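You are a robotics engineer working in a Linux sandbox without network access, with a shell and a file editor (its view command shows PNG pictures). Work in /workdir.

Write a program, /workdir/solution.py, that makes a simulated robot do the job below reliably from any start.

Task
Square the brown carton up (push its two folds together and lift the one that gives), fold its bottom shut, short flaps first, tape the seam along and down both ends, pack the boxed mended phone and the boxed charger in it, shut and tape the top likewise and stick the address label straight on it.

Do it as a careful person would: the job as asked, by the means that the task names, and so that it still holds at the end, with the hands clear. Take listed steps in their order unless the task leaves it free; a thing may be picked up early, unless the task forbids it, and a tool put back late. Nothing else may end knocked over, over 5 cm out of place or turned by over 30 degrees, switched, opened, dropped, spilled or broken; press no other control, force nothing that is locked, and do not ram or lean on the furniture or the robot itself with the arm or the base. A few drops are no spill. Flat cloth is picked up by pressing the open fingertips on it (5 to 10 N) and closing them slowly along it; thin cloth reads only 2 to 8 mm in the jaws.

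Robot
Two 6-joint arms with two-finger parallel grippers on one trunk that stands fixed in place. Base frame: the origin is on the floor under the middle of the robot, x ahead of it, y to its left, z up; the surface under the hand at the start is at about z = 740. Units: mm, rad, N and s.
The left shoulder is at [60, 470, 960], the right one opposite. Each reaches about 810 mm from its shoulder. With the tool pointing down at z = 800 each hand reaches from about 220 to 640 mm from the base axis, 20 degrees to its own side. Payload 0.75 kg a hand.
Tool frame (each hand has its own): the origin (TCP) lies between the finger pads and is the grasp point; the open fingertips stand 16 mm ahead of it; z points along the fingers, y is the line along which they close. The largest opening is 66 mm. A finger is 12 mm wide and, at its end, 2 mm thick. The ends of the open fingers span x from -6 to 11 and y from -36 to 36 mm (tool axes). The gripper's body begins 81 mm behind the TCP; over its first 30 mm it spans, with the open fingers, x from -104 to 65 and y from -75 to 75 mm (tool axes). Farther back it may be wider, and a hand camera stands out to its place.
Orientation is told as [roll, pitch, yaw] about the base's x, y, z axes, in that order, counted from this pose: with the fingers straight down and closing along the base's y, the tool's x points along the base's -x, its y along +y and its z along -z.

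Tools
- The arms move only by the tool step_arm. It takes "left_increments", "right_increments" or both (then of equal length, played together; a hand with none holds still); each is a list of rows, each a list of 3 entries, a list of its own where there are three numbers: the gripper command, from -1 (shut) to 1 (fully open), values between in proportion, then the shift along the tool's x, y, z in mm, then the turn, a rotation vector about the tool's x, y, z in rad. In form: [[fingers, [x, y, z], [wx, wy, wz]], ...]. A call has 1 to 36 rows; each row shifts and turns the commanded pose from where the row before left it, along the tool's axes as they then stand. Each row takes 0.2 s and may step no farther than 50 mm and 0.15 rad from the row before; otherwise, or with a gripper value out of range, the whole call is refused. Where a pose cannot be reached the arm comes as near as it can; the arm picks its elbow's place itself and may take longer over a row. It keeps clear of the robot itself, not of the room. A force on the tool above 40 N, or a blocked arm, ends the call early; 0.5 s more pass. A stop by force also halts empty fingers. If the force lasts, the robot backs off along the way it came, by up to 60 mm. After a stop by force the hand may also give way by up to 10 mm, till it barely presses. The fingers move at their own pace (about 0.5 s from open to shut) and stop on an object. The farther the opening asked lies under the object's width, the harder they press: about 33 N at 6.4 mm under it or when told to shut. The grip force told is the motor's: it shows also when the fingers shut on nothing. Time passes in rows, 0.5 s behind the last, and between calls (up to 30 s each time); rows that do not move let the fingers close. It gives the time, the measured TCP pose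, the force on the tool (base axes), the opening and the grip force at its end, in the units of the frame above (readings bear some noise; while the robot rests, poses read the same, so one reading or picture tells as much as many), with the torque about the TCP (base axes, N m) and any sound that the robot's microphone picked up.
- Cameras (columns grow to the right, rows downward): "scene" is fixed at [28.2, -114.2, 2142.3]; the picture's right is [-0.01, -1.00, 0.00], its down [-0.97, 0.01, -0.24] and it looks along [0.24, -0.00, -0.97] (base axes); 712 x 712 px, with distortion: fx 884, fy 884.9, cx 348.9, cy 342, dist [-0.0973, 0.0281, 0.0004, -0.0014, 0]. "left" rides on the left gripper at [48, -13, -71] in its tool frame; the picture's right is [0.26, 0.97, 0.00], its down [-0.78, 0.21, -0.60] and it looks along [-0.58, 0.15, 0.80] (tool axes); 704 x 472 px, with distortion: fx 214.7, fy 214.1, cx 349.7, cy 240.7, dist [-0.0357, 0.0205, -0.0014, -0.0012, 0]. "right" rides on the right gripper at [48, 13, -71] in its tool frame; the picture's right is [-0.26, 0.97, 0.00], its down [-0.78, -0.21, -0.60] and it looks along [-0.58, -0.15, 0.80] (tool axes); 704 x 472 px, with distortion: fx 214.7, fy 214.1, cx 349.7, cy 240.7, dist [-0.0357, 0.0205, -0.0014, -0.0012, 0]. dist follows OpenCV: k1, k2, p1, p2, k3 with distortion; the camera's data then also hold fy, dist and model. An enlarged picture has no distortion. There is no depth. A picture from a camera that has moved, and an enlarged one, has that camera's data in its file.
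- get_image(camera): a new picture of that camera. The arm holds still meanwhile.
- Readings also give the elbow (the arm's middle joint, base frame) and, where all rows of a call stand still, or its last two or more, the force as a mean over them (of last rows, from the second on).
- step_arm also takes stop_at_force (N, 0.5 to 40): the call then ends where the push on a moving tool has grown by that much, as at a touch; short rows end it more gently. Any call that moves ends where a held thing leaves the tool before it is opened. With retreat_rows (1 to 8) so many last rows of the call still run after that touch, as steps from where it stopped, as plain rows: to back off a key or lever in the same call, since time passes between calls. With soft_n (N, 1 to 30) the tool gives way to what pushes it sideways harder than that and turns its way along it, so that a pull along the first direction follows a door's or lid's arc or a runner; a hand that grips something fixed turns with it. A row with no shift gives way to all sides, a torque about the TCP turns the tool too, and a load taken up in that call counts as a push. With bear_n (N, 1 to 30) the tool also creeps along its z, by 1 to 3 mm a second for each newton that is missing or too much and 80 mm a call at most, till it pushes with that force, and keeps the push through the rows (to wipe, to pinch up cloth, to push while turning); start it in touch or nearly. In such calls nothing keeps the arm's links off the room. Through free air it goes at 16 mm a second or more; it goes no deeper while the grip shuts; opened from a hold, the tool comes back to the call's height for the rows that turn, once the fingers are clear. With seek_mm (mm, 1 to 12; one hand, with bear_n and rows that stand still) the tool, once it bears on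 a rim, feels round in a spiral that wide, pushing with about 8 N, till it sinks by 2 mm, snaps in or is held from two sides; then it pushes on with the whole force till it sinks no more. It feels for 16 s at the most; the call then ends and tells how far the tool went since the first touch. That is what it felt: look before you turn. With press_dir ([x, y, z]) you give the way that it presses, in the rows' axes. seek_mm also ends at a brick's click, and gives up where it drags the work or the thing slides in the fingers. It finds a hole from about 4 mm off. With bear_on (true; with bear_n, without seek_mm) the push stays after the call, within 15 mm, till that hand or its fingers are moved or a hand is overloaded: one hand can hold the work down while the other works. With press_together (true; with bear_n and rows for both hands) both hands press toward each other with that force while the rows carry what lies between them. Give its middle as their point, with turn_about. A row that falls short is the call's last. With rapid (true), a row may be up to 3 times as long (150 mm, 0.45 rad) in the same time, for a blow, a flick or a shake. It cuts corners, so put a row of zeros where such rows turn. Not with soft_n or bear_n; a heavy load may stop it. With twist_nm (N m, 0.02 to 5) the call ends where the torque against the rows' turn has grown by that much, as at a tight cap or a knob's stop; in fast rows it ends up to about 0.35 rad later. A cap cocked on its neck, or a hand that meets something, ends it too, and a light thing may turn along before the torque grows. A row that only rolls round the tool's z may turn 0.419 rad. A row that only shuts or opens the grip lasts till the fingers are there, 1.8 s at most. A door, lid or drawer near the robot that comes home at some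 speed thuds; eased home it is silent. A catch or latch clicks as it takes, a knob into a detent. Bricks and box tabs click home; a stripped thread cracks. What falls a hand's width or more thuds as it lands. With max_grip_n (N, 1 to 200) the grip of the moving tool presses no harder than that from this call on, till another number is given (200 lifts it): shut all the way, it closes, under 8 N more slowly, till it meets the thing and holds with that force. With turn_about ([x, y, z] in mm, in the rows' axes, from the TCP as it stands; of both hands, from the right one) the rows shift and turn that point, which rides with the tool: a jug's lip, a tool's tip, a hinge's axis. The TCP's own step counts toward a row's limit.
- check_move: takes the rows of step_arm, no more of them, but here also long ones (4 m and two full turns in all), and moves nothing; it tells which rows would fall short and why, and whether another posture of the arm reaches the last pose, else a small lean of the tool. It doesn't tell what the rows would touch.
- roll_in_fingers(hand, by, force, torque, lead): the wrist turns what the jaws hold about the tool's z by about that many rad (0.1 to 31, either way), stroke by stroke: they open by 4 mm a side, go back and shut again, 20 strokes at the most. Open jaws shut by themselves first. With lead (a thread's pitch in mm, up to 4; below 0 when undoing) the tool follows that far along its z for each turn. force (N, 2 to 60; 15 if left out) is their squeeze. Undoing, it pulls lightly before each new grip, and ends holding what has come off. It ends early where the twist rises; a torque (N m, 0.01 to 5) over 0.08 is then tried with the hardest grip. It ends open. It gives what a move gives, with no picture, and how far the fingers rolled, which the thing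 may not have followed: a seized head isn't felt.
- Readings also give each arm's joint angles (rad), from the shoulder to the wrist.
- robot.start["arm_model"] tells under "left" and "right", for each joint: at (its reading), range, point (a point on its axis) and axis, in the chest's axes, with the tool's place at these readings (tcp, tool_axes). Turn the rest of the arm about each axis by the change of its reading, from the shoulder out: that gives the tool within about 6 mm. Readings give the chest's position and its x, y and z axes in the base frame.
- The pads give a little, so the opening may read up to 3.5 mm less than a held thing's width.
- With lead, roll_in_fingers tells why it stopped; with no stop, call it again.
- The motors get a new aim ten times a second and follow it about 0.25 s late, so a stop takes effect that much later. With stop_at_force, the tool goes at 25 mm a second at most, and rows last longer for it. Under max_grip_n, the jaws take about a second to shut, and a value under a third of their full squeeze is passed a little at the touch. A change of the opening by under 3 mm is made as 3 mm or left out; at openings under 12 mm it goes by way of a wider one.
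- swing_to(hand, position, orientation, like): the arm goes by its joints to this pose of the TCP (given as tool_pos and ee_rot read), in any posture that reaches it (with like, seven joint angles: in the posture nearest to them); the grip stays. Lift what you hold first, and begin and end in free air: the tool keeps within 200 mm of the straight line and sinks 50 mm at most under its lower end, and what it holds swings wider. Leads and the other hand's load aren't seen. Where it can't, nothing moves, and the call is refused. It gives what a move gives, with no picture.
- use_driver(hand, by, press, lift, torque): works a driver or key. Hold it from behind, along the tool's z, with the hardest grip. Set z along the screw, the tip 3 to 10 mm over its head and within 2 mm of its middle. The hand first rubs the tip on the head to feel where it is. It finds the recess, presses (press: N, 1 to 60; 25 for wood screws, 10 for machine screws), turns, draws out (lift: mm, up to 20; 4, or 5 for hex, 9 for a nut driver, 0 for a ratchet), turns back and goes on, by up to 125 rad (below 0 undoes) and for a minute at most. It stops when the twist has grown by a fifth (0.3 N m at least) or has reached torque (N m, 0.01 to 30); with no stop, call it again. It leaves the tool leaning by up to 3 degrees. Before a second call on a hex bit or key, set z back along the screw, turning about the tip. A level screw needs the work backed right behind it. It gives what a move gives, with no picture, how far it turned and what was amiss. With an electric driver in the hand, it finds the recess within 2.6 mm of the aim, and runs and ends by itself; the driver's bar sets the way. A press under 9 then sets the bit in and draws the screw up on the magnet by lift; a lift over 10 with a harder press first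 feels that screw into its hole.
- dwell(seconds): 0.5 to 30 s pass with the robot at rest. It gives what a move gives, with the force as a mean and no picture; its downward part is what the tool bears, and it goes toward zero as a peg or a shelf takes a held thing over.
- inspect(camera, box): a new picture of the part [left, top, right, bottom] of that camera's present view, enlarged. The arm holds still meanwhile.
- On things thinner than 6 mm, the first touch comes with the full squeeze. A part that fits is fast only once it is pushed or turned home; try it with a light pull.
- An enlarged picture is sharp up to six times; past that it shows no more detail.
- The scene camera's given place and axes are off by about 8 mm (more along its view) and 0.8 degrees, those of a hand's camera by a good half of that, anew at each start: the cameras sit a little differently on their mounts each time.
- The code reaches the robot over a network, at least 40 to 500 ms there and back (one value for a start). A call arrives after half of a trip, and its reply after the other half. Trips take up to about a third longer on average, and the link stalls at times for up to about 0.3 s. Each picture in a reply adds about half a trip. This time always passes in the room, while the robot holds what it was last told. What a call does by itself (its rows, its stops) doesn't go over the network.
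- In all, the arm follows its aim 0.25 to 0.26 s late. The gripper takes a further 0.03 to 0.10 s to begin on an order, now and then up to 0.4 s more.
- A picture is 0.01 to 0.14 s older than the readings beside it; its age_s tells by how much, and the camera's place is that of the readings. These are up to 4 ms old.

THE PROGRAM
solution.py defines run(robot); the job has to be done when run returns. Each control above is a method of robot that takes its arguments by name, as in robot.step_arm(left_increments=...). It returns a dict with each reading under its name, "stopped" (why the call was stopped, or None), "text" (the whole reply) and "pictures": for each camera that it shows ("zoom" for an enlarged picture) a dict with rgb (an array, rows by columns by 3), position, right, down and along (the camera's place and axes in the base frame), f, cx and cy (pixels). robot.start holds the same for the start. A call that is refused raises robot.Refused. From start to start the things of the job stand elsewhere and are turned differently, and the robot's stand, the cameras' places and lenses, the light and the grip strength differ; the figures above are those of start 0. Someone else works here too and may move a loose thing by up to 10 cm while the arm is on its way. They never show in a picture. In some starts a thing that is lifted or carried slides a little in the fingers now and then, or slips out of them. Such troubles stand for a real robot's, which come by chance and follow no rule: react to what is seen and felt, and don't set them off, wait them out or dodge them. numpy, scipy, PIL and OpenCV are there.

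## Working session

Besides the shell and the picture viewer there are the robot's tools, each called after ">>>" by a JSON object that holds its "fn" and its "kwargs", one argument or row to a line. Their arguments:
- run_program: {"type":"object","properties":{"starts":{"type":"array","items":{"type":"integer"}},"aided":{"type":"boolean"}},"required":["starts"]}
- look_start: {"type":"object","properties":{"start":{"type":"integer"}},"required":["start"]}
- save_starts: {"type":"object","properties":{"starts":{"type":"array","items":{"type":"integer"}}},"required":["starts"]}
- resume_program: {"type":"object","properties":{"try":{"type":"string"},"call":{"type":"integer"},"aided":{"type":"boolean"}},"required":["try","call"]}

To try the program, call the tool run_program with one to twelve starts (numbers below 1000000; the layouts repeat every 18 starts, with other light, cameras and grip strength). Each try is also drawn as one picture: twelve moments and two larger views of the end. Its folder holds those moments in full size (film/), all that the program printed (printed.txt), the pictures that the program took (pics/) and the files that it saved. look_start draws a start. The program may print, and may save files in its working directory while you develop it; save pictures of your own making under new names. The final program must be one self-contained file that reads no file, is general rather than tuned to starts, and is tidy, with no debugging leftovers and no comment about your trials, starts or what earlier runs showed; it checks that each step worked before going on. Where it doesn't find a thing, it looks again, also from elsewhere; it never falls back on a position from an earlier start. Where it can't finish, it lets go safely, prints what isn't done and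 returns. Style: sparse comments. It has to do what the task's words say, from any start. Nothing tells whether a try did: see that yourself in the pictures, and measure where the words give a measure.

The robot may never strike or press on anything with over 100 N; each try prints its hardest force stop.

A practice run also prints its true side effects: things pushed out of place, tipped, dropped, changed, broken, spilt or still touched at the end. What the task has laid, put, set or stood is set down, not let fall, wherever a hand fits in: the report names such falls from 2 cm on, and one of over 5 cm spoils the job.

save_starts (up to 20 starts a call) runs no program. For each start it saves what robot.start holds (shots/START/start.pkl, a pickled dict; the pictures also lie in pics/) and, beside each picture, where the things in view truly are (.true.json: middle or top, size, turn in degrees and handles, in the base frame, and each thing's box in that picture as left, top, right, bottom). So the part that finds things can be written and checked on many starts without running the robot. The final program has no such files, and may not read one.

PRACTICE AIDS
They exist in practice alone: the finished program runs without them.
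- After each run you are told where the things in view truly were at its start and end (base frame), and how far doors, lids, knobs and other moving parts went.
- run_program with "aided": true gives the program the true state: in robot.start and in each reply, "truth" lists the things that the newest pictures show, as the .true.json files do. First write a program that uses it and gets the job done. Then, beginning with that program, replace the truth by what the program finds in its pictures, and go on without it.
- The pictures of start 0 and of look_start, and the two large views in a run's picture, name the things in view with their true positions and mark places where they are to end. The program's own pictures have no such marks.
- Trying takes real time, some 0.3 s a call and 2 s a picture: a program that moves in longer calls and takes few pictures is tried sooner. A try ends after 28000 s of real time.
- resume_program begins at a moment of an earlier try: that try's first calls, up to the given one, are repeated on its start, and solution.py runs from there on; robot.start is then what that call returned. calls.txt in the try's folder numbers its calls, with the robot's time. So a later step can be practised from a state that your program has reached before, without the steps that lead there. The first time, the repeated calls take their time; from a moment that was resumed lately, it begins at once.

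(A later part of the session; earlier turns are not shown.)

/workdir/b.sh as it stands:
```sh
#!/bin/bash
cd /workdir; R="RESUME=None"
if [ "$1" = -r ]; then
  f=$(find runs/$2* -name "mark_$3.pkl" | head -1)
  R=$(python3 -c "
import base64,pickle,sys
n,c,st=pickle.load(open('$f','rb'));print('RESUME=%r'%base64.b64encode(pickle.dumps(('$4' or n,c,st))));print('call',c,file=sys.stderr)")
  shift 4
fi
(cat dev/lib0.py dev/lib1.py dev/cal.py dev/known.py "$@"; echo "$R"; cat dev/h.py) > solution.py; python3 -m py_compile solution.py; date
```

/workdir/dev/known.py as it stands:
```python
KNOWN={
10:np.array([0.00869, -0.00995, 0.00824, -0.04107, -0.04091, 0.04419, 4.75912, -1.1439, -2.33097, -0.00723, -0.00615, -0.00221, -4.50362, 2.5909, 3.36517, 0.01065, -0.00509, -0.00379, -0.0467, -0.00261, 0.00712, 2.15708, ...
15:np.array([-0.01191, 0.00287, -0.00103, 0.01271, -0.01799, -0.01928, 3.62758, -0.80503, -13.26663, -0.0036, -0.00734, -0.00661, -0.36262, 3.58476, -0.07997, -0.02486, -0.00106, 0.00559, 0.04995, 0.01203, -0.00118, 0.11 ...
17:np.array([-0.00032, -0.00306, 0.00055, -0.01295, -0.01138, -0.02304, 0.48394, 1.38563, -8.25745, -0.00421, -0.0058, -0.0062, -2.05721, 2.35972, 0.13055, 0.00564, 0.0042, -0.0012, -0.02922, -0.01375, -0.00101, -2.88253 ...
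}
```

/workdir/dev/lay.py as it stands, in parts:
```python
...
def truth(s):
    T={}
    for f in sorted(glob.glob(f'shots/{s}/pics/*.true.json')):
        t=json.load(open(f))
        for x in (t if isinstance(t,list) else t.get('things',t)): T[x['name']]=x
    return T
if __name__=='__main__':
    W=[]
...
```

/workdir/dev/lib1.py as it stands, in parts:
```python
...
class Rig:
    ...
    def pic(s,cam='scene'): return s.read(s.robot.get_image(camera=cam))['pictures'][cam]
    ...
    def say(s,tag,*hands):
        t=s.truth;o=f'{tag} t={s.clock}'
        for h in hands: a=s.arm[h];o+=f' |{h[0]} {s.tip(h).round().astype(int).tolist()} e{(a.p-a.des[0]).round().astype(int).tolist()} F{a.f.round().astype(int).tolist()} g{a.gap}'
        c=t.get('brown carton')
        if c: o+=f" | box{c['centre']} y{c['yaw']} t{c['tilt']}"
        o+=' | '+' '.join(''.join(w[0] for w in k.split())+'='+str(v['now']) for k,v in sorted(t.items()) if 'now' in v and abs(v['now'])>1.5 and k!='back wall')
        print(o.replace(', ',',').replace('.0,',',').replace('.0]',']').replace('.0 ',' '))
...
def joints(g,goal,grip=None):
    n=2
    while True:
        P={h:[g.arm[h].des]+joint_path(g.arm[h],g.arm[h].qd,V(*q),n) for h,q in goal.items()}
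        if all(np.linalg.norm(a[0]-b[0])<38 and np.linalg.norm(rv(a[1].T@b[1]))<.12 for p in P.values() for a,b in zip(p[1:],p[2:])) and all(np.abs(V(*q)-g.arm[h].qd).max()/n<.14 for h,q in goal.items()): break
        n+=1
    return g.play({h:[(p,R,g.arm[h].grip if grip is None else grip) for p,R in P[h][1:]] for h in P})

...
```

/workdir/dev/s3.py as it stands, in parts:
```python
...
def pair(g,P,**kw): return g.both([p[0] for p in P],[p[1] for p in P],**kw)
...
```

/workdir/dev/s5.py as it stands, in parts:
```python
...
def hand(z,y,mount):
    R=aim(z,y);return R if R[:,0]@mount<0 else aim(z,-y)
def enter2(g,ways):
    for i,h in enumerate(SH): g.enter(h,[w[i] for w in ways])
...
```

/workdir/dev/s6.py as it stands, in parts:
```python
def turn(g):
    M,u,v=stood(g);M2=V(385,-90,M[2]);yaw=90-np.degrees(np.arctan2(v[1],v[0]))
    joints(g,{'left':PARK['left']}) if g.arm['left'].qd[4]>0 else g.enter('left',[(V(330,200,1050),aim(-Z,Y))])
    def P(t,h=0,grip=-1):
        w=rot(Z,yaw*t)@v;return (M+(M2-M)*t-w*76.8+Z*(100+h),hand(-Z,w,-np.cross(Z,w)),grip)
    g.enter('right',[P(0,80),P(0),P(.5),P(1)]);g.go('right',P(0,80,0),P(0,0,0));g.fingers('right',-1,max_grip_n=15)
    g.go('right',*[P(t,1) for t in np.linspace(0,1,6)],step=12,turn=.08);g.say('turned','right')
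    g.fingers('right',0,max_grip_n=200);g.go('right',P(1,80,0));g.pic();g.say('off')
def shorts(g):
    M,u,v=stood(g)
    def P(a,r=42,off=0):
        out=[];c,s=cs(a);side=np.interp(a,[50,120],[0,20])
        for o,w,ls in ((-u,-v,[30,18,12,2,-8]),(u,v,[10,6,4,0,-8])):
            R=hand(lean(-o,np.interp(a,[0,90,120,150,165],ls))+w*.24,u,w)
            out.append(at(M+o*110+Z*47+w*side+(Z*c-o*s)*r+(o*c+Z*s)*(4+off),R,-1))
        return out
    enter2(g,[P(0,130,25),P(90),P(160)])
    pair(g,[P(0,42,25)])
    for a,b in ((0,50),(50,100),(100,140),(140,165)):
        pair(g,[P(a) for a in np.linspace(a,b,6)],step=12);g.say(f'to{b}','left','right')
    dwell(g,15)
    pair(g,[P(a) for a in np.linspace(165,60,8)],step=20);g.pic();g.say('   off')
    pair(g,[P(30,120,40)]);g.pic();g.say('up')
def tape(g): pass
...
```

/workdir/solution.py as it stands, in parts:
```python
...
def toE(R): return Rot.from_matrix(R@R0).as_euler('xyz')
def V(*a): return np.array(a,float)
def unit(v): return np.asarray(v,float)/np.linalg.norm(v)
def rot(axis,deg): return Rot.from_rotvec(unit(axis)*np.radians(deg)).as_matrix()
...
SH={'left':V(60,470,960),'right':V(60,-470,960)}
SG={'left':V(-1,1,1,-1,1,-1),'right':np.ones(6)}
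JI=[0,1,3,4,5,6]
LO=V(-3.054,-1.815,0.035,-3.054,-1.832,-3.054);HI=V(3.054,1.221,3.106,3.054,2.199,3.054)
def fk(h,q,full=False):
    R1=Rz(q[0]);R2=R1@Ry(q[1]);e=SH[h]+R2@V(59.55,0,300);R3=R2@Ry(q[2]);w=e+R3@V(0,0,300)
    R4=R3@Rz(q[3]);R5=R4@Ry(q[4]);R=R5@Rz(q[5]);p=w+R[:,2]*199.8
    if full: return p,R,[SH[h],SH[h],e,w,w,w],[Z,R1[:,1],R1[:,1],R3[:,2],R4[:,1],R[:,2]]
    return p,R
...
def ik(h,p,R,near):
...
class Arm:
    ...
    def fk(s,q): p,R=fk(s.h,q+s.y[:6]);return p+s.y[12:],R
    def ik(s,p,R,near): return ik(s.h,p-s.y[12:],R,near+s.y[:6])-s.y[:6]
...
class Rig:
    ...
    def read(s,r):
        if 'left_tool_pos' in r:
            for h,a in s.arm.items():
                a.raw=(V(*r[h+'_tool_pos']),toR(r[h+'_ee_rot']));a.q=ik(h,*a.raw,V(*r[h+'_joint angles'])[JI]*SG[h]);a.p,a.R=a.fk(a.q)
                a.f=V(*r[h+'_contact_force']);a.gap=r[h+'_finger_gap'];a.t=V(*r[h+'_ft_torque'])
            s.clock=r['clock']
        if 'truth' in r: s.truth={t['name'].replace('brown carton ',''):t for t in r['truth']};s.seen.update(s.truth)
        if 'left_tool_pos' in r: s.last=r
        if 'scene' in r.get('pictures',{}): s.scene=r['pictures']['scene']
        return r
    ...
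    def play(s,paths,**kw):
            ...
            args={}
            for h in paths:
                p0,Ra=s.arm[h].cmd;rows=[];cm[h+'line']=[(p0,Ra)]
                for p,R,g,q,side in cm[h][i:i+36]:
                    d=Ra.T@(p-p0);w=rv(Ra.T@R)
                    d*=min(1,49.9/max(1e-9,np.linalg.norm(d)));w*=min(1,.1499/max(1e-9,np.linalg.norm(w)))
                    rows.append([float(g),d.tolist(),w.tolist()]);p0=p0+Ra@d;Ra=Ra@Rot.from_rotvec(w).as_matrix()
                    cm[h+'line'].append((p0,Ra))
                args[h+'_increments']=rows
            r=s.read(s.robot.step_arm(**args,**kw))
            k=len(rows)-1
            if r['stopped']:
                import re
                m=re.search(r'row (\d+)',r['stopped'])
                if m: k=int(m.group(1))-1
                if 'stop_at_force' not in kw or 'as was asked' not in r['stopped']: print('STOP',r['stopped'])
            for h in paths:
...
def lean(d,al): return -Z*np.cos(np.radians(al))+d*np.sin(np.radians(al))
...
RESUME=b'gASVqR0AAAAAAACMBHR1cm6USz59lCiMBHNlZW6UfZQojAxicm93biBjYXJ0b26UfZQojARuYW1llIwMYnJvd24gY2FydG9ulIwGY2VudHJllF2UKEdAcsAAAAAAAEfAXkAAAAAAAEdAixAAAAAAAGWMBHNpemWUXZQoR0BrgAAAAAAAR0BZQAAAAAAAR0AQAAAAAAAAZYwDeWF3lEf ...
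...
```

>>> {"fn": "resume_program", "kwargs": {
  "try": "028_start17",
  "call": 62,
  "aided": true
}}

```text
start 17: the program ran to its end; ended at 176 s after 11 calls; force stops 0; side effects: none; picture: runs/032_start17/film.png
truly, at the start (base frame, mm): brown carton middle [435.0, -138.0, 742.0], turned -92.0 degrees; boxed mended phone middle [252.0, 91.0, 765.0], turned -98.0 degrees; brown carton inside top [390.0, -136.0, 818.0], turned -92.0 degrees; boxed charger middle [347.0, 77.0, 755.0], turned 167.0 degrees; address label middle [523.0, 110.0, 815.0], turned -62.0 degrees; brown carton back wall middle [430.0, -288.0, 751.0], turned to 178.0 degrees (shut 90.0, open 0.0); brown carton back bottom flap middle [341.0, -285.0, 751.0], turned to 0.0 degrees (shut 90.0, open 0.0); brown carton back top flap middle [518.0, -291.0, 751.0], turned to 0.0 degrees (shut 90.0, open 0.0); brown carton front bottom flap middle [346.0, -135.0, 742.0], turned to 0.0 degrees (shut 90.0, open 0.0); brown carton left wall middle [436.0, -103.0, 748.0], turned to 2.0 degrees (shut 90.0, open 0.0); brown carton left bottom flap middle [351.0, -100.0, 748.0], turned to 0.0 degrees (shut 90.0, open 0.0); brown carton front top flap middle [523.0, -141.0, 742.0], turned to 0.0 degrees (shut 90.0, open 0.0); brown carton left top flap middle [521.0, -106.0, 748.0], turned to 0.0 degrees (shut 90.0, open 0.0); label feeder middle [546.0, 122.0, 777.0], turned -62.0 degrees; red tape gun middle [394.0, -521.0, 769.0], turned 10.0 degrees; leaflet middle [716.0, -282.0, 873.0], turned -97.0 degrees
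truly, at the end (base frame, mm): brown carton middle [389.0, -172.0, 866.0], turned 0.0 degrees; boxed mended phone middle [273.0, 216.0, 765.0], turned 0.0 degrees; brown carton inside top [389.0, -95.0, 911.0], turned 0.0 degrees; boxed charger middle [401.0, 220.0, 755.0], turned 180.0 degrees; address label middle [524.0, 110.0, 815.0], turned -62.0 degrees; brown carton front bottom flap middle [389.0, -173.0, 955.0], turned to -1.1 degrees (shut 90.0, open 0.0); brown carton left bottom flap middle [284.0, -95.0, 951.0], turned to 0.0 degrees (shut 90.0, open 0.0); brown carton right bottom flap middle [507.0, -96.0, 951.0], turned to 0.0 degrees (shut 90.0, open 0.0); brown carton back bottom flap middle [403.0, -19.0, 955.0], turned to 0.0 degrees (shut 90.0, open 0.0); brown carton left wall middle [284.0, -95.0, 866.0], turned to 84.9 degrees (shut 90.0, open 0.0); brown carton right wall middle [508.0, -96.0, 866.0], turned to 84.9 degrees (shut 90.0, open 0.0); brown carton back wall middle [403.0, -19.0, 866.0], turned to 95.1 degrees (shut 90.0, open 0.0); brown carton front top flap middle [389.0, -172.0, 778.0], turned to 0.2 degrees (shut 90.0, open 0.0); brown carton left top flap middle [285.0, -95.0, 782.0], turned to 1.3 degrees (shut 90.0, open 0.0); brown carton right top flap middle [507.0, -96.0, 782.0], turned to 0.0 degrees (shut 90.0, open 0.0); brown carton back top flap middle [403.0, -19.0, 778.0], turned to -0.2 degrees (shut 90.0, open 0.0)
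truly, parts that move: brown carton back wall turns from 90 (shut) to 0 (open) degrees: 178 at the start, 88.5 to 178 on the way, 95.1 at the end; brown carton back bottom flap turns from 90 (shut) to 0 (open) degrees: 0 at the start, 0 to 0 on the way, 0 at the end; brown carton back top flap turns from 90 (shut) to 0 (open) degrees: 0 at the start, -0.2 to 0 on the way, -0.2 at the end; brown carton front bottom flap turns from 90 (shut) to 0 (open) degrees: 0 at the start, -1.1 to 0.4 on the way, -1.1 at the end; brown carton left wall turns from 90 (shut) to 0 (open) degrees: 2 at the start, 2 to 91.5 on the way, 84.9 at the end; brown carton left bottom flap turns from 90 (shut) to 0 (open) degrees: 0 at the start, 0 to 0 on the way, 0 at the end; brown carton front top flap turns from 90 (shut) to 0 (open) degrees: 0 at the start, 0 to 0.2 on the way, 0.2 at the end; brown carton left top flap turns from 90 (shut) to 0 (open) degrees: 0 at the start, 0 to 1.3 on the way, 1.3 at the end
turned t=171.6 |r [385,-168,952] e[0,-1,1] F[-5,-5,-2] g2.6 | box[389,-170,871] y0 t91 | lw=84.9 rw=84.9
off t=174.8 | box[389,-172,866] y0 t90 | lw=84.9 rw=84.9
margin left -0.16 [-1.39, 0.68, 0.67, 0.47, 1.46, 0.16]
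FAILED the left arm cannot reach
```

```bash
cd /workdir && sed -i 's/V(385,-90,M\[2\])/V(385,-70,M[2])/; s/\[30,18,12,2,-8\]/[30,18,12,2,0]/; s/\[10,6,4,0,-8\]/[10,6,4,0,0]/' dev/s6.py && ./b.sh -r 028 shorts turn dev/s1.py dev/s3.py dev/s4.py dev/s5.py dev/s6.py
```

```text
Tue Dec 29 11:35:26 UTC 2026call 62
```

>>> {"fn": "resume_program", "kwargs": {
  "try": "028_start17",
  "call": 62,
  "aided": true
}}

```text
start 17: the program ran to its end; ended at 177 s after 12 calls; force stops 0; side effects: none; picture: runs/033_start17/film.png
truly, at the start (base frame, mm): brown carton middle [435.0, -138.0, 742.0], turned -92.0 degrees; boxed mended phone middle [252.0, 91.0, 765.0], turned -98.0 degrees; brown carton inside top [390.0, -136.0, 818.0], turned -92.0 degrees; boxed charger middle [347.0, 77.0, 755.0], turned 167.0 degrees; address label middle [523.0, 110.0, 815.0], turned -62.0 degrees; brown carton back wall middle [430.0, -288.0, 751.0], turned to 178.0 degrees (shut 90.0, open 0.0); brown carton back bottom flap middle [341.0, -285.0, 751.0], turned to 0.0 degrees (shut 90.0, open 0.0); brown carton back top flap middle [518.0, -291.0, 751.0], turned to 0.0 degrees (shut 90.0, open 0.0); brown carton front bottom flap middle [346.0, -135.0, 742.0], turned to 0.0 degrees (shut 90.0, open 0.0); brown carton left wall middle [436.0, -103.0, 748.0], turned to 2.0 degrees (shut 90.0, open 0.0); brown carton left bottom flap middle [351.0, -100.0, 748.0], turned to 0.0 degrees (shut 90.0, open 0.0); brown carton front top flap middle [523.0, -141.0, 742.0], turned to 0.0 degrees (shut 90.0, open 0.0); brown carton left top flap middle [521.0, -106.0, 748.0], turned to 0.0 degrees (shut 90.0, open 0.0); label feeder middle [546.0, 122.0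, 777.0], turned -62.0 degrees; red tape gun middle [394.0, -521.0, 769.0], turned 10.0 degrees; leaflet middle [716.0, -282.0, 873.0], turned -97.0 degrees
truly, at the end (base frame, mm): brown carton middle [388.0, -152.0, 866.0], turned 0.0 degrees; boxed mended phone middle [273.0, 216.0, 765.0], turned 0.0 degrees; brown carton inside top [389.0, -75.0, 911.0], turned 0.0 degrees; boxed charger middle [401.0, 220.0, 755.0], turned 180.0 degrees; address label middle [524.0, 110.0, 815.0], turned -62.0 degrees; brown carton front bottom flap middle [388.0, -152.0, 955.0], turned to -0.8 degrees (shut 90.0, open 0.0); brown carton left bottom flap middle [283.0, -75.0, 951.0], turned to 0.0 degrees (shut 90.0, open 0.0); brown carton right bottom flap middle [507.0, -76.0, 951.0], turned to 0.0 degrees (shut 90.0, open 0.0); brown carton back bottom flap middle [401.0, 1.0, 955.0], turned to 0.0 degrees (shut 90.0, open 0.0); brown carton left wall middle [283.0, -75.0, 866.0], turned to 85.1 degrees (shut 90.0, open 0.0); brown carton right wall middle [507.0, -75.0, 866.0], turned to 85.1 degrees (shut 90.0, open 0.0); brown carton back wall middle [401.0, 1.0, 866.0], turned to 94.9 degrees (shut 90.0, open 0.0); brown carton left top flap middle [284.0, -75.0, 782.0], turned to 1.3 degrees (shut 90.0, open 0.0); brown carton front top flap middle [389.0, -152.0, 778.0], turned to 0.2 degrees (shut 90.0, open 0.0); brown carton right top flap middle [507.0, -76.0, 782.0], turned to 0.0 degrees (shut 90.0, open 0.0); brown carton back top flap middle [401.0, 2.0, 778.0], turned to -0.2 degrees (shut 90.0, open 0.0)
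truly, parts that move: brown carton back wall turns from 90 (shut) to 0 (open) degrees: 178 at the start, 88.5 to 178 on the way, 94.9 at the end; brown carton back bottom flap turns from 90 (shut) to 0 (open) degrees: 0 at the start, 0 to 0 on the way, 0 at the end; brown carton back top flap turns from 90 (shut) to 0 (open) degrees: 0 at the start, -0.2 to 0 on the way, -0.2 at the end; brown carton front bottom flap turns from 90 (shut) to 0 (open) degrees: 0 at the start, -0.8 to 0.4 on the way, -0.8 at the end; brown carton left wall turns from 90 (shut) to 0 (open) degrees: 2 at the start, 2 to 91.5 on the way, 85.1 at the end; brown carton left bottom flap turns from 90 (shut) to 0 (open) degrees: 0 at the start, 0 to 0 on the way, 0 at the end; brown carton front top flap turns from 90 (shut) to 0 (open) degrees: 0 at the start, 0 to 0.2 on the way, 0.2 at the end; brown carton left top flap turns from 90 (shut) to 0 (open) degrees: 0 at the start, 0 to 1.3 on the way, 1.3 at the end
turned t=171.7 |r [385,-148,951] e[0,-1,0] F[-4,-3,-2] g2.6 | box[389,-150,870] y0 t91 | lw=85.1 rw=85.1
off t=174.4 | box[388,-152,866] y0 t90 | lw=85.1 rw=85.1
margin right -0.16 [0.58, 0.93, 0.2, 0.35, 2.01, -0.87]
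FAILED the right arm cannot reach
```

```bash
cd /workdir && cat > dev/fake.py <<'E'
# offline kinematic stand-in: python3 dev/fake.py [STEP...] runs the built solution.py from its embedded mark
import sys,base64
src=open('/workdir/solution.py').read();exec(src)
def cloud(gap):
    P=[]
    def box(x,y,z,d=14):
        G=np.stack(np.meshgrid(*[np.linspace(a,b,max(2,int((b-a)/d)+1)) for a,b in (x,y,z)],indexing='ij'),-1);m=np.ones(G.shape[:3],bool);m[1:-1,1:-1,1:-1]=0;P.append(G[m])
    for z in np.arange(16,-76,-9):
        w=np.interp(z,[-50,16],[26,6]);o=np.interp(z,[-75,-38,16],[26,24,2])
        P.append(np.array([[x,s*(gap/2+y),z] for s in(-1,1) for x in(-w,w) for y in(0,o)]))
    box((-18,18),(-76,76),(-101,-78));box((18,65),(-22,22),(-95,-72));box((-113,-60),(-25,25),(-138,-95));box((-60,35),(-33,33),(-140,-101));box((-35,35),(-35,35),(-235,-140),24)
    return np.vstack(P)
def arm_cloud(h,q,gap):
    p,R,P,A=fk(h,q,True);C=cloud(gap)@R.T+p;e,w=P[2],P[3];d=unit(w-e);a=unit(np.cross(d,Z+.01));b=np.cross(d,a)
    F=[e+(w-e)*t+35*(a*np.cos(k)+b*np.sin(k)) for t in np.linspace(0,1,10) for k in np.arange(6)*1.047]
    return np.vstack([C,F])
def box_dist(P,c,R,half):
    d=np.abs((P-c)@R)-half;return (np.linalg.norm(np.maximum(d,0),axis=1)+np.minimum(d.max(1),0)).min()
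class Fake:
    Refused=RuntimeError
    def __init__(s,g,truth,boxes):
        s.q={h:a.qd.copy() for h,a in g.arm.items()};s.cmd={h:a.cmd for h,a in g.arm.items()};s.gap={h:66. for h in SH};s.t=0;s.truth=truth;s.boxes=boxes;s.low={};s.n=0;s.g=g
    def note(s,k,d):
        if d<s.low.get(k,(1e9,))[0]: s.low[k]=(d,s.n)
    def check(s):
        from scipy.spatial import cKDTree
        C={h:arm_cloud(h,s.q[h],s.gap[h]) for h in SH};s.note('arms',cKDTree(C['left']).query(C['right'])[0].min())
        for h in SH:
            q=s.q[h];s.note(h[0]+' joints',np.degrees(min((q-LO).min(),(HI-q).min(),q[2]-.36)));s.note(h[0]+' q4',np.degrees(abs(q[4])));s.note(h[0]+' table',C[h][:,2].min()-740)
            for k,b in s.boxes.items(): s.note(h[0]+' '+k,box_dist(C[h],*b))
    def reply(s):
        s.n+=1;r={'clock':round(s.t,1),'stopped':None,'text':'','pictures':{'scene':{},'left':{},'right':{},'zoom':{}},'truth':s.truth}
        for h in SH:
            p,R=fk(h,s.q[h]);j=np.zeros(7);j[JI]=s.q[h]*SG[h]
            r.update({h+'_tool_pos':p,h+'_ee_rot':toE(R),h+'_joint angles':j,h+'_contact_force':[0,0,0],h+'_ft_torque':[0,0,0],h+'_finger_gap':s.gap[h],h+'_gripper_force':0})
        return r
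    def step_arm(s,**kw):
        rows={h:kw[h+'_increments'] for h in SH if h+'_increments' in kw}
        for i in range(len(next(iter(rows.values())))):
            for h,r in rows.items():
                p,R=s.cmd[h];s.cmd[h]=(p+R@V(*r[i][1]),R@Rot.from_rotvec(r[i][2]).as_matrix());s.q[h]=ik(h,*s.cmd[h],s.q[h]);s.gap[h]=33*(r[i][0]+1)
            s.t+=.2;s.check()
        s.t+=.8;return s.reply()
    def swing_to(s,hand,position,orientation,like):
        q=V(*like)[JI]*SG[hand];q0=s.q[hand];zs=[]
        for t in np.linspace(0,1,12): s.q[hand]=q0+(q-q0)*t;s.check();zs.append(fk(hand,s.q[hand])[0][2])
        s.note('swing dip',50-(min(zs[0],zs[-1])-min(zs)));s.cmd[hand]=fk(hand,q);s.t+=3;return s.reply()
    def get_image(s,camera): return s.reply()
    def dwell(s,seconds): s.t+=seconds;return s.reply()
    def report(s,tag):
        print('==',tag,f'{s.t:.0f}s',' '.join(f'[{k} {d:.0f}@{n}]' for k,(d,n) in s.low.items() if d<(15 if 'joints' in k or 'q4' in k else 30)));s.low={};s.n=0;s.t=0
def obstacles(T):
    B={'platform':(V(-200,0,783),np.eye(3),V(377,700,50))}
    for k in ('label feeder','red tape gun','boxed mended phone','boxed charger'):
        if k in T: B[k.split()[-1]]=(V(*T[k]['centre']),rot(Z,T[k]['yaw']),V(*T[k]['size'])/2)
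    if 'leaflet' in T:
        t=T['leaflet'];B['leaflet']=(V(*t['centre']),rot(Z,t['yaw'])@rot(X,-32),V(190,4,155))
    return B
if __name__=='__main__':
    name,n,st=pickle.loads(base64.b64decode(RESUME));g=Rig.__new__(Rig);g.__dict__.update(st);g.arm={h:Arm(h) for h in SH}
    for h in SH: g.arm[h].__dict__.update(st['arm'][h])
    T=dict(g.seen);B=obstacles(T);g.robot=Fake(g,[dict(t,name=k) for k,t in T.items()],B);Rig.say=lambda *a:0;Rig.zoom=lambda *a,**k:0
    for a in sys.argv[1:] or [name]:
        if '=' in a or '(' in a: exec(a);continue
        try: globals()[a](g)
        except Failed as e: print('FAILED',e)
        g.robot.report(a)
E
python3 - <<'E'
s=open('/workdir/dev/s6.py').read()
s=s.replace("[30,18,12,2,0]","[30,25,18,5,0]").replace("[10,6,4,0,0]","[-20,-5,-3,0,0]")
s=s.replace("R=hand(lean(-o,np.interp(a,[0,90,120,150,165],ls))+w*.24,u,w)","l=np.interp(a,[0,90,120,150,165],ls);R=hand(lean(-o,l)+w*.24,u,w);k=max(0,73-r)*np.tan(np.radians(max(0,22-l-a)))")
s=s.replace("(4+off),R,-1))","(4+off+k),R,-1))").replace("enter2(g,[P(0,130,25),P(90),P(160)])","enter2(g,[P(0,100,25),P(0),P(90),P(160)])").replace("P(0,42,25)","P(0,42,15)").replace("P(30,120,40)","P(20,100,20)")
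open('/workdir/dev/s6.py','w').write(s)
E
./b.sh -r 033 shorts shorts dev/s1.py dev/s3.py dev/s4.py dev/s5.py dev/s6.py; python3 dev/fake.py shorts longs; python3 -c "
import sys;sys.path.insert(0,'dev')
from lay import truth
print(truth(17)['leaflet'])"
```

```text
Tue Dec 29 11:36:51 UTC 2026
== shorts 35s [arms 17@6]
== longs 38s [arms 6@1]
{'name': 'leaflet', 'centre': [716.0, -282.0, 873.0], 'size': [420.0, 193.0, 265.0], 'yaw': -97.0, 'tilt': 0, 'foot_top_z': [740.0, 1005.0], 'box': [400, 133, 689, 379]}call 72
```

```bash
cd /workdir && sed -i 's/rot(X,-32),V(190,4,155)/rot(X,-36),V(210,4,164)/' dev/fake.py && python3 - <<'E'
s=open('/workdir/dev/s6.py').read()
s=s.replace("pair(g,[P(20,100,20)]);g.pic();g.say('up')","pair(g,[P(20,100,20)]);apart(g);g.pic();g.say('up')")
s="""READY={'left':V(-.85,-.25,1.75,0,1.55,-.3),'right':V(.65,-.25,1.75,0,1.55,.3)}
def apart(g): joints(g,READY)
"""+s
open('/workdir/dev/s6.py','w').write(s)
E
./b.sh -r 033 shorts shorts dev/s1.py dev/s3.py dev/s4.py dev/s5.py dev/s6.py; python3 dev/fake.py shorts longs "print([fk(h,q)[0] for h,q in READY.items()])"
```

```text
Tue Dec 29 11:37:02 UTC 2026
== shorts 38s [arms 17@6]
== longs 38s 
[array([ 258.7,  243.9, 1087.7]), array([ 299.6, -287.8, 1087.7])]call 72
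```

>>> {"fn": "resume_program", "kwargs": {
  "try": "033_start17",
  "call": 72,
  "aided": true
}}

```text
start 17: the program ran to its end; ended at 224 s after 21 calls; force stops 1, the hardest at 40 N; side effects: ship carton back bottom is still touched; ship carton front bottom is still touched; picture: runs/034_start17/film.png
truly, at the start (base frame, mm): brown carton middle [435.0, -138.0, 742.0], turned -92.0 degrees; boxed mended phone middle [252.0, 91.0, 765.0], turned -98.0 degrees; brown carton inside top [390.0, -136.0, 818.0], turned -92.0 degrees; boxed charger middle [347.0, 77.0, 755.0], turned 167.0 degrees; address label middle [523.0, 110.0, 815.0], turned -62.0 degrees; brown carton back wall middle [430.0, -288.0, 751.0], turned to 178.0 degrees (shut 90.0, open 0.0); brown carton back bottom flap middle [341.0, -285.0, 751.0], turned to 0.0 degrees (shut 90.0, open 0.0); brown carton back top flap middle [518.0, -291.0, 751.0], turned to 0.0 degrees (shut 90.0, open 0.0); brown carton front bottom flap middle [346.0, -135.0, 742.0], turned to 0.0 degrees (shut 90.0, open 0.0); brown carton left wall middle [436.0, -103.0, 748.0], turned to 2.0 degrees (shut 90.0, open 0.0); brown carton left bottom flap middle [351.0, -100.0, 748.0], turned to 0.0 degrees (shut 90.0, open 0.0); brown carton front top flap middle [523.0, -141.0, 742.0], turned to 0.0 degrees (shut 90.0, open 0.0); brown carton left top flap middle [521.0, -106.0, 748.0], turned to 0.0 degrees (shut 90.0, open 0.0); label feeder middle [546.0, 122.0, 777.0], turned -62.0 degrees; red tape gun middle [394.0, -521.0, 769.0], turned 10.0 degrees; leaflet middle [716.0, -282.0, 873.0], turned -97.0 degrees
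truly, at the end (base frame, mm): brown carton middle [419.0, -159.0, 866.0], turned -1.0 degrees; boxed mended phone middle [273.0, 216.0, 765.0], turned 0.0 degrees; brown carton inside top [421.0, -82.0, 911.0], turned -1.0 degrees; boxed charger middle [401.0, 220.0, 755.0], turned 180.0 degrees; address label middle [524.0, 110.0, 815.0], turned -62.0 degrees; brown carton front bottom flap middle [419.0, -157.0, 955.0], turned to 3.7 degrees (shut 90.0, open 0.0); brown carton back bottom flap middle [422.0, -8.0, 955.0], turned to 3.8 degrees (shut 90.0, open 0.0); brown carton back wall middle [423.0, -6.0, 866.0], turned to 90.1 degrees (shut 90.0, open 0.0); brown carton right bottom flap middle [504.0, -84.0, 939.0], turned to 47.7 degrees (shut 90.0, open 0.0); brown carton left bottom flap middle [337.0, -80.0, 939.0], turned to 46.7 degrees (shut 90.0, open 0.0); brown carton right wall middle [532.0, -85.0, 866.0], turned to 89.9 degrees (shut 90.0, open 0.0); brown carton left wall middle [309.0, -80.0, 866.0], turned to 89.9 degrees (shut 90.0, open 0.0); brown carton back top flap middle [423.0, -6.0, 778.0], turned to 0.7 degrees (shut 90.0, open 0.0); brown carton front top flap middle [419.0, -159.0, 778.0], turned to 0.8 degrees (shut 90.0, open 0.0); brown carton right top flap middle [532.0, -85.0, 782.0], turned to 0.0 degrees (shut 90.0, open 0.0); brown carton left top flap middle [310.0, -80.0, 782.0], turned to 1.2 degrees (shut 90.0, open 0.0)
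truly, parts that move: brown carton back wall turns from 90 (shut) to 0 (open) degrees: 178 at the start, 87.8 to 178 on the way, 90.1 at the end; brown carton back bottom flap turns from 90 (shut) to 0 (open) degrees: 0 at the start, -11.6 to 3.8 on the way, 3.8 at the end; brown carton back top flap turns from 90 (shut) to 0 (open) degrees: 0 at the start, -0.2 to 1.7 on the way, 0.7 at the end; brown carton front bottom flap turns from 90 (shut) to 0 (open) degrees: 0 at the start, -13.2 to 3.8 on the way, 3.7 at the end; brown carton left wall turns from 90 (shut) to 0 (open) degrees: 2 at the start, 2 to 92.2 on the way, 89.9 at the end; brown carton left bottom flap turns from 90 (shut) to 0 (open) degrees: 0 at the start, 0 to 62.8 on the way, 46.7 at the end; brown carton front top flap turns from 90 (shut) to 0 (open) degrees: 0 at the start, -1.7 to 1.7 on the way, 0.8 at the end; brown carton left top flap turns from 90 (shut) to 0 (open) degrees: 0 at the start, 0 to 1.3 on the way, 1.2 at the end
to50 t=184.2 |l [300,-83,949] e[-14,-7,6] F[-10,8,3] g0 |r [483,-79,946] e[8,-4,3] F[7,-1,4] g0 | box[385,-158,866] y-2 t90 | bbf=-4.3 fbf=-1.7 ftf=1.7 lbf=28.3 lw=81.8 rbf=41.7 rw=81.8
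to100 t=186.4 |l [317,-98,937] e[-9,-7,27] F[-12,16,15] g0 |r [480,-71,939] e[16,-10,29] F[-3,-15,15] g0 | box[394,-161,866] y4 t90 | bbf=-10.4 fbf=-11.2 lbf=56.6 lw=80.3 rbf=55.2 rw=80.3
to140 t=188.5 |l [323,-101,935] e[8,-4,51] F[-6,18,23] g0 |r [490,-59,932] e[14,-4,48] F[-9,-14,23] g0 | box[403,-160,866] y8 t90 | bbf=-11.5 fbf=-12.4 lbf=60.8 lw=80.9 rbf=59.2 rw=80.9
to165 t=190.5 |l [313,-102,930] e[13,-5,56] F[-1,13,23] g0 |r [500,-52,926] e[9,3,52] F[-11,-12,23] g0 | box[402,-159,866] y8 t90 | bbf=-11.6 btf=1.7 fbf=-12.6 ftf=-1.7 lbf=61.2 lw=81 rbf=59.5 rw=81.0
   off t=209.2 | box[401,-159,866] y0 t90 | lbf=58.1 lw=92.2 rbf=61.3 rw=92.2
up t=214.2 | box[401,-159,866] y0 t90 | lbf=46.6 lw=92.2 rbf=47.7 rw=92.2
long20 t=222.5 |l [409,-7,964] e[10,13,1] F[-5,22,4] g0 |r [406,-159,964] e[8,-14,1] F[-7,-19,6] g0 | box[408,-160,866] y1 t90 | bbf=3.8 fbf=3.8 lbf=46.7 lw=89.9 rbf=47.7 rw=89.9
STOP stopped in row 4 (left hand): the force on the tool passed its limit at 40 N (the readings are from after the stop); the commanded pose is now the measured one
FAILED stopped in row 4 (left hand): the force on the tool passed its limit at 40 N (the readings are from after the stop); the commanded pose is now the measured one
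```

```bash
cd /workdir && ls -la . dev && cat b.sh
```

```text
.:
total 88
drwxr-xr-x  8 agent agent  4096 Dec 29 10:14 .
drwxr-xr-x 22 root  root   4096 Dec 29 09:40 ..
drwxr-xr-x  2 agent agent  4096 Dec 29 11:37 __pycache__
-rwxr-xr-x  1 agent agent   449 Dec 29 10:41 b.sh
drwxr-xr-x  2 agent agent  4096 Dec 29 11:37 dev
-rw-r--r--  1 agent agent   760 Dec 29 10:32 mont.py
drwxr-xr-x  2 agent agent  4096 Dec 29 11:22 pics
drwxr-xr-x 40 agent agent  4096 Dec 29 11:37 runs
drwxr-xr-x 20 agent agent  4096 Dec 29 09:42 shots
-rw-r--r--  1 agent agent 41141 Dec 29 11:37 solution.py
drwxr-xr-x  3 agent agent  4096 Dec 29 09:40 start0

dev:
total 156
drwxr-xr-x 2 agent agent 4096 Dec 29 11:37 .
drwxr-xr-x 8 agent agent 4096 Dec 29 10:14 ..
-rw-r--r-- 1 agent agent 4312 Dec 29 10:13 cal.py
-rw-r--r-- 1 agent agent 3497 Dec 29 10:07 design.py
-rw-r--r-- 1 agent agent 1936 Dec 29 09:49 e1.py
-rw-r--r-- 1 agent agent  972 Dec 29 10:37 e10.py
-rw-r--r-- 1 agent agent  646 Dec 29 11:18 e11.py
-rw-r--r-- 1 agent agent 1749 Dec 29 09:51 e2.py
-rw-r--r-- 1 agent agent 1368 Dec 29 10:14 e3.py
-rw-r--r-- 1 agent agent 2337 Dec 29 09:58 e4.py
-rw-r--r-- 1 agent agent  567 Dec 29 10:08 e5.py
-rw-r--r-- 1 agent agent 1063 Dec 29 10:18 e6.py
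-rw-r--r-- 1 agent agent 1507 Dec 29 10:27 e7.py
-rw-r--r-- 1 agent agent 1258 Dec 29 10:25 e8.py
-rw-r--r-- 1 agent agent 1606 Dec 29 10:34 e9.py
-rw-r--r-- 1 agent agent 4335 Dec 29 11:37 fake.py
-rw-r--r-- 1 agent agent 1311 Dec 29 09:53 fit1.py
-rw-r--r-- 1 agent agent 1102 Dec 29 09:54 fit2.py
-rw-r--r-- 1 agent agent 1391 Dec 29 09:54 fit3.py
-rw-r--r-- 1 agent agent 1614 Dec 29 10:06 fit4.py
-rw-r--r-- 1 agent agent 1265 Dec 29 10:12 fit5.py
-rw-r--r-- 1 agent agent  994 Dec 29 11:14 h.py
-rw-r--r-- 1 agent agent 1084 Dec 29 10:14 known.py
-rw-r--r-- 1 agent agent 1653 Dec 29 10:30 lay.py
-rw-r--r-- 1 agent agent 2035 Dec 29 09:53 lib0.py
-rw-r--r-- 1 agent agent 9769 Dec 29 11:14 lib1.py
-rw-r--r-- 1 agent agent  399 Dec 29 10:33 off.py
-rw-r--r-- 1 agent agent 3909 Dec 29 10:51 s1.py
-rw-r--r-- 1 agent agent 1593 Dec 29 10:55 s2.py
-rw-r--r-- 1 agent agent 2953 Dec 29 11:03 s3.py
-rw-r--r-- 1 agent agent 2325 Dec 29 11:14 s4.py
-rw-r--r-- 1 agent agent 2039 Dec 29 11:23 s5.py
-rw-r--r-- 1 agent agent 1566 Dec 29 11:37 s6.py
-rw-r--r-- 1 agent agent 1076 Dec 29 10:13 t_cal.py
-rw-r--r-- 1 agent agent 3434 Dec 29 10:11 t_cal2.py
#!/bin/bash
cd /workdir; R="RESUME=None"
if [ "$1" = -r ]; then
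  f=$(find runs/$2* -name "mark_$3.pkl" | head -1)
  R=$(python3 -c "
import base64,pickle,sys
n,c,st=pickle.load(open('$f','rb'));print('RESUME=%r'%base64.b64encode(pickle.dumps(('$4' or n,c,st))));print('call',c,file=sys.stderr)")
  shift 4
fi
(cat dev/lib0.py dev/lib1.py dev/cal.py dev/known.py "$@"; echo "$R"; cat dev/h.py) > solution.py; python3 -m py_compile solution.py; date
```

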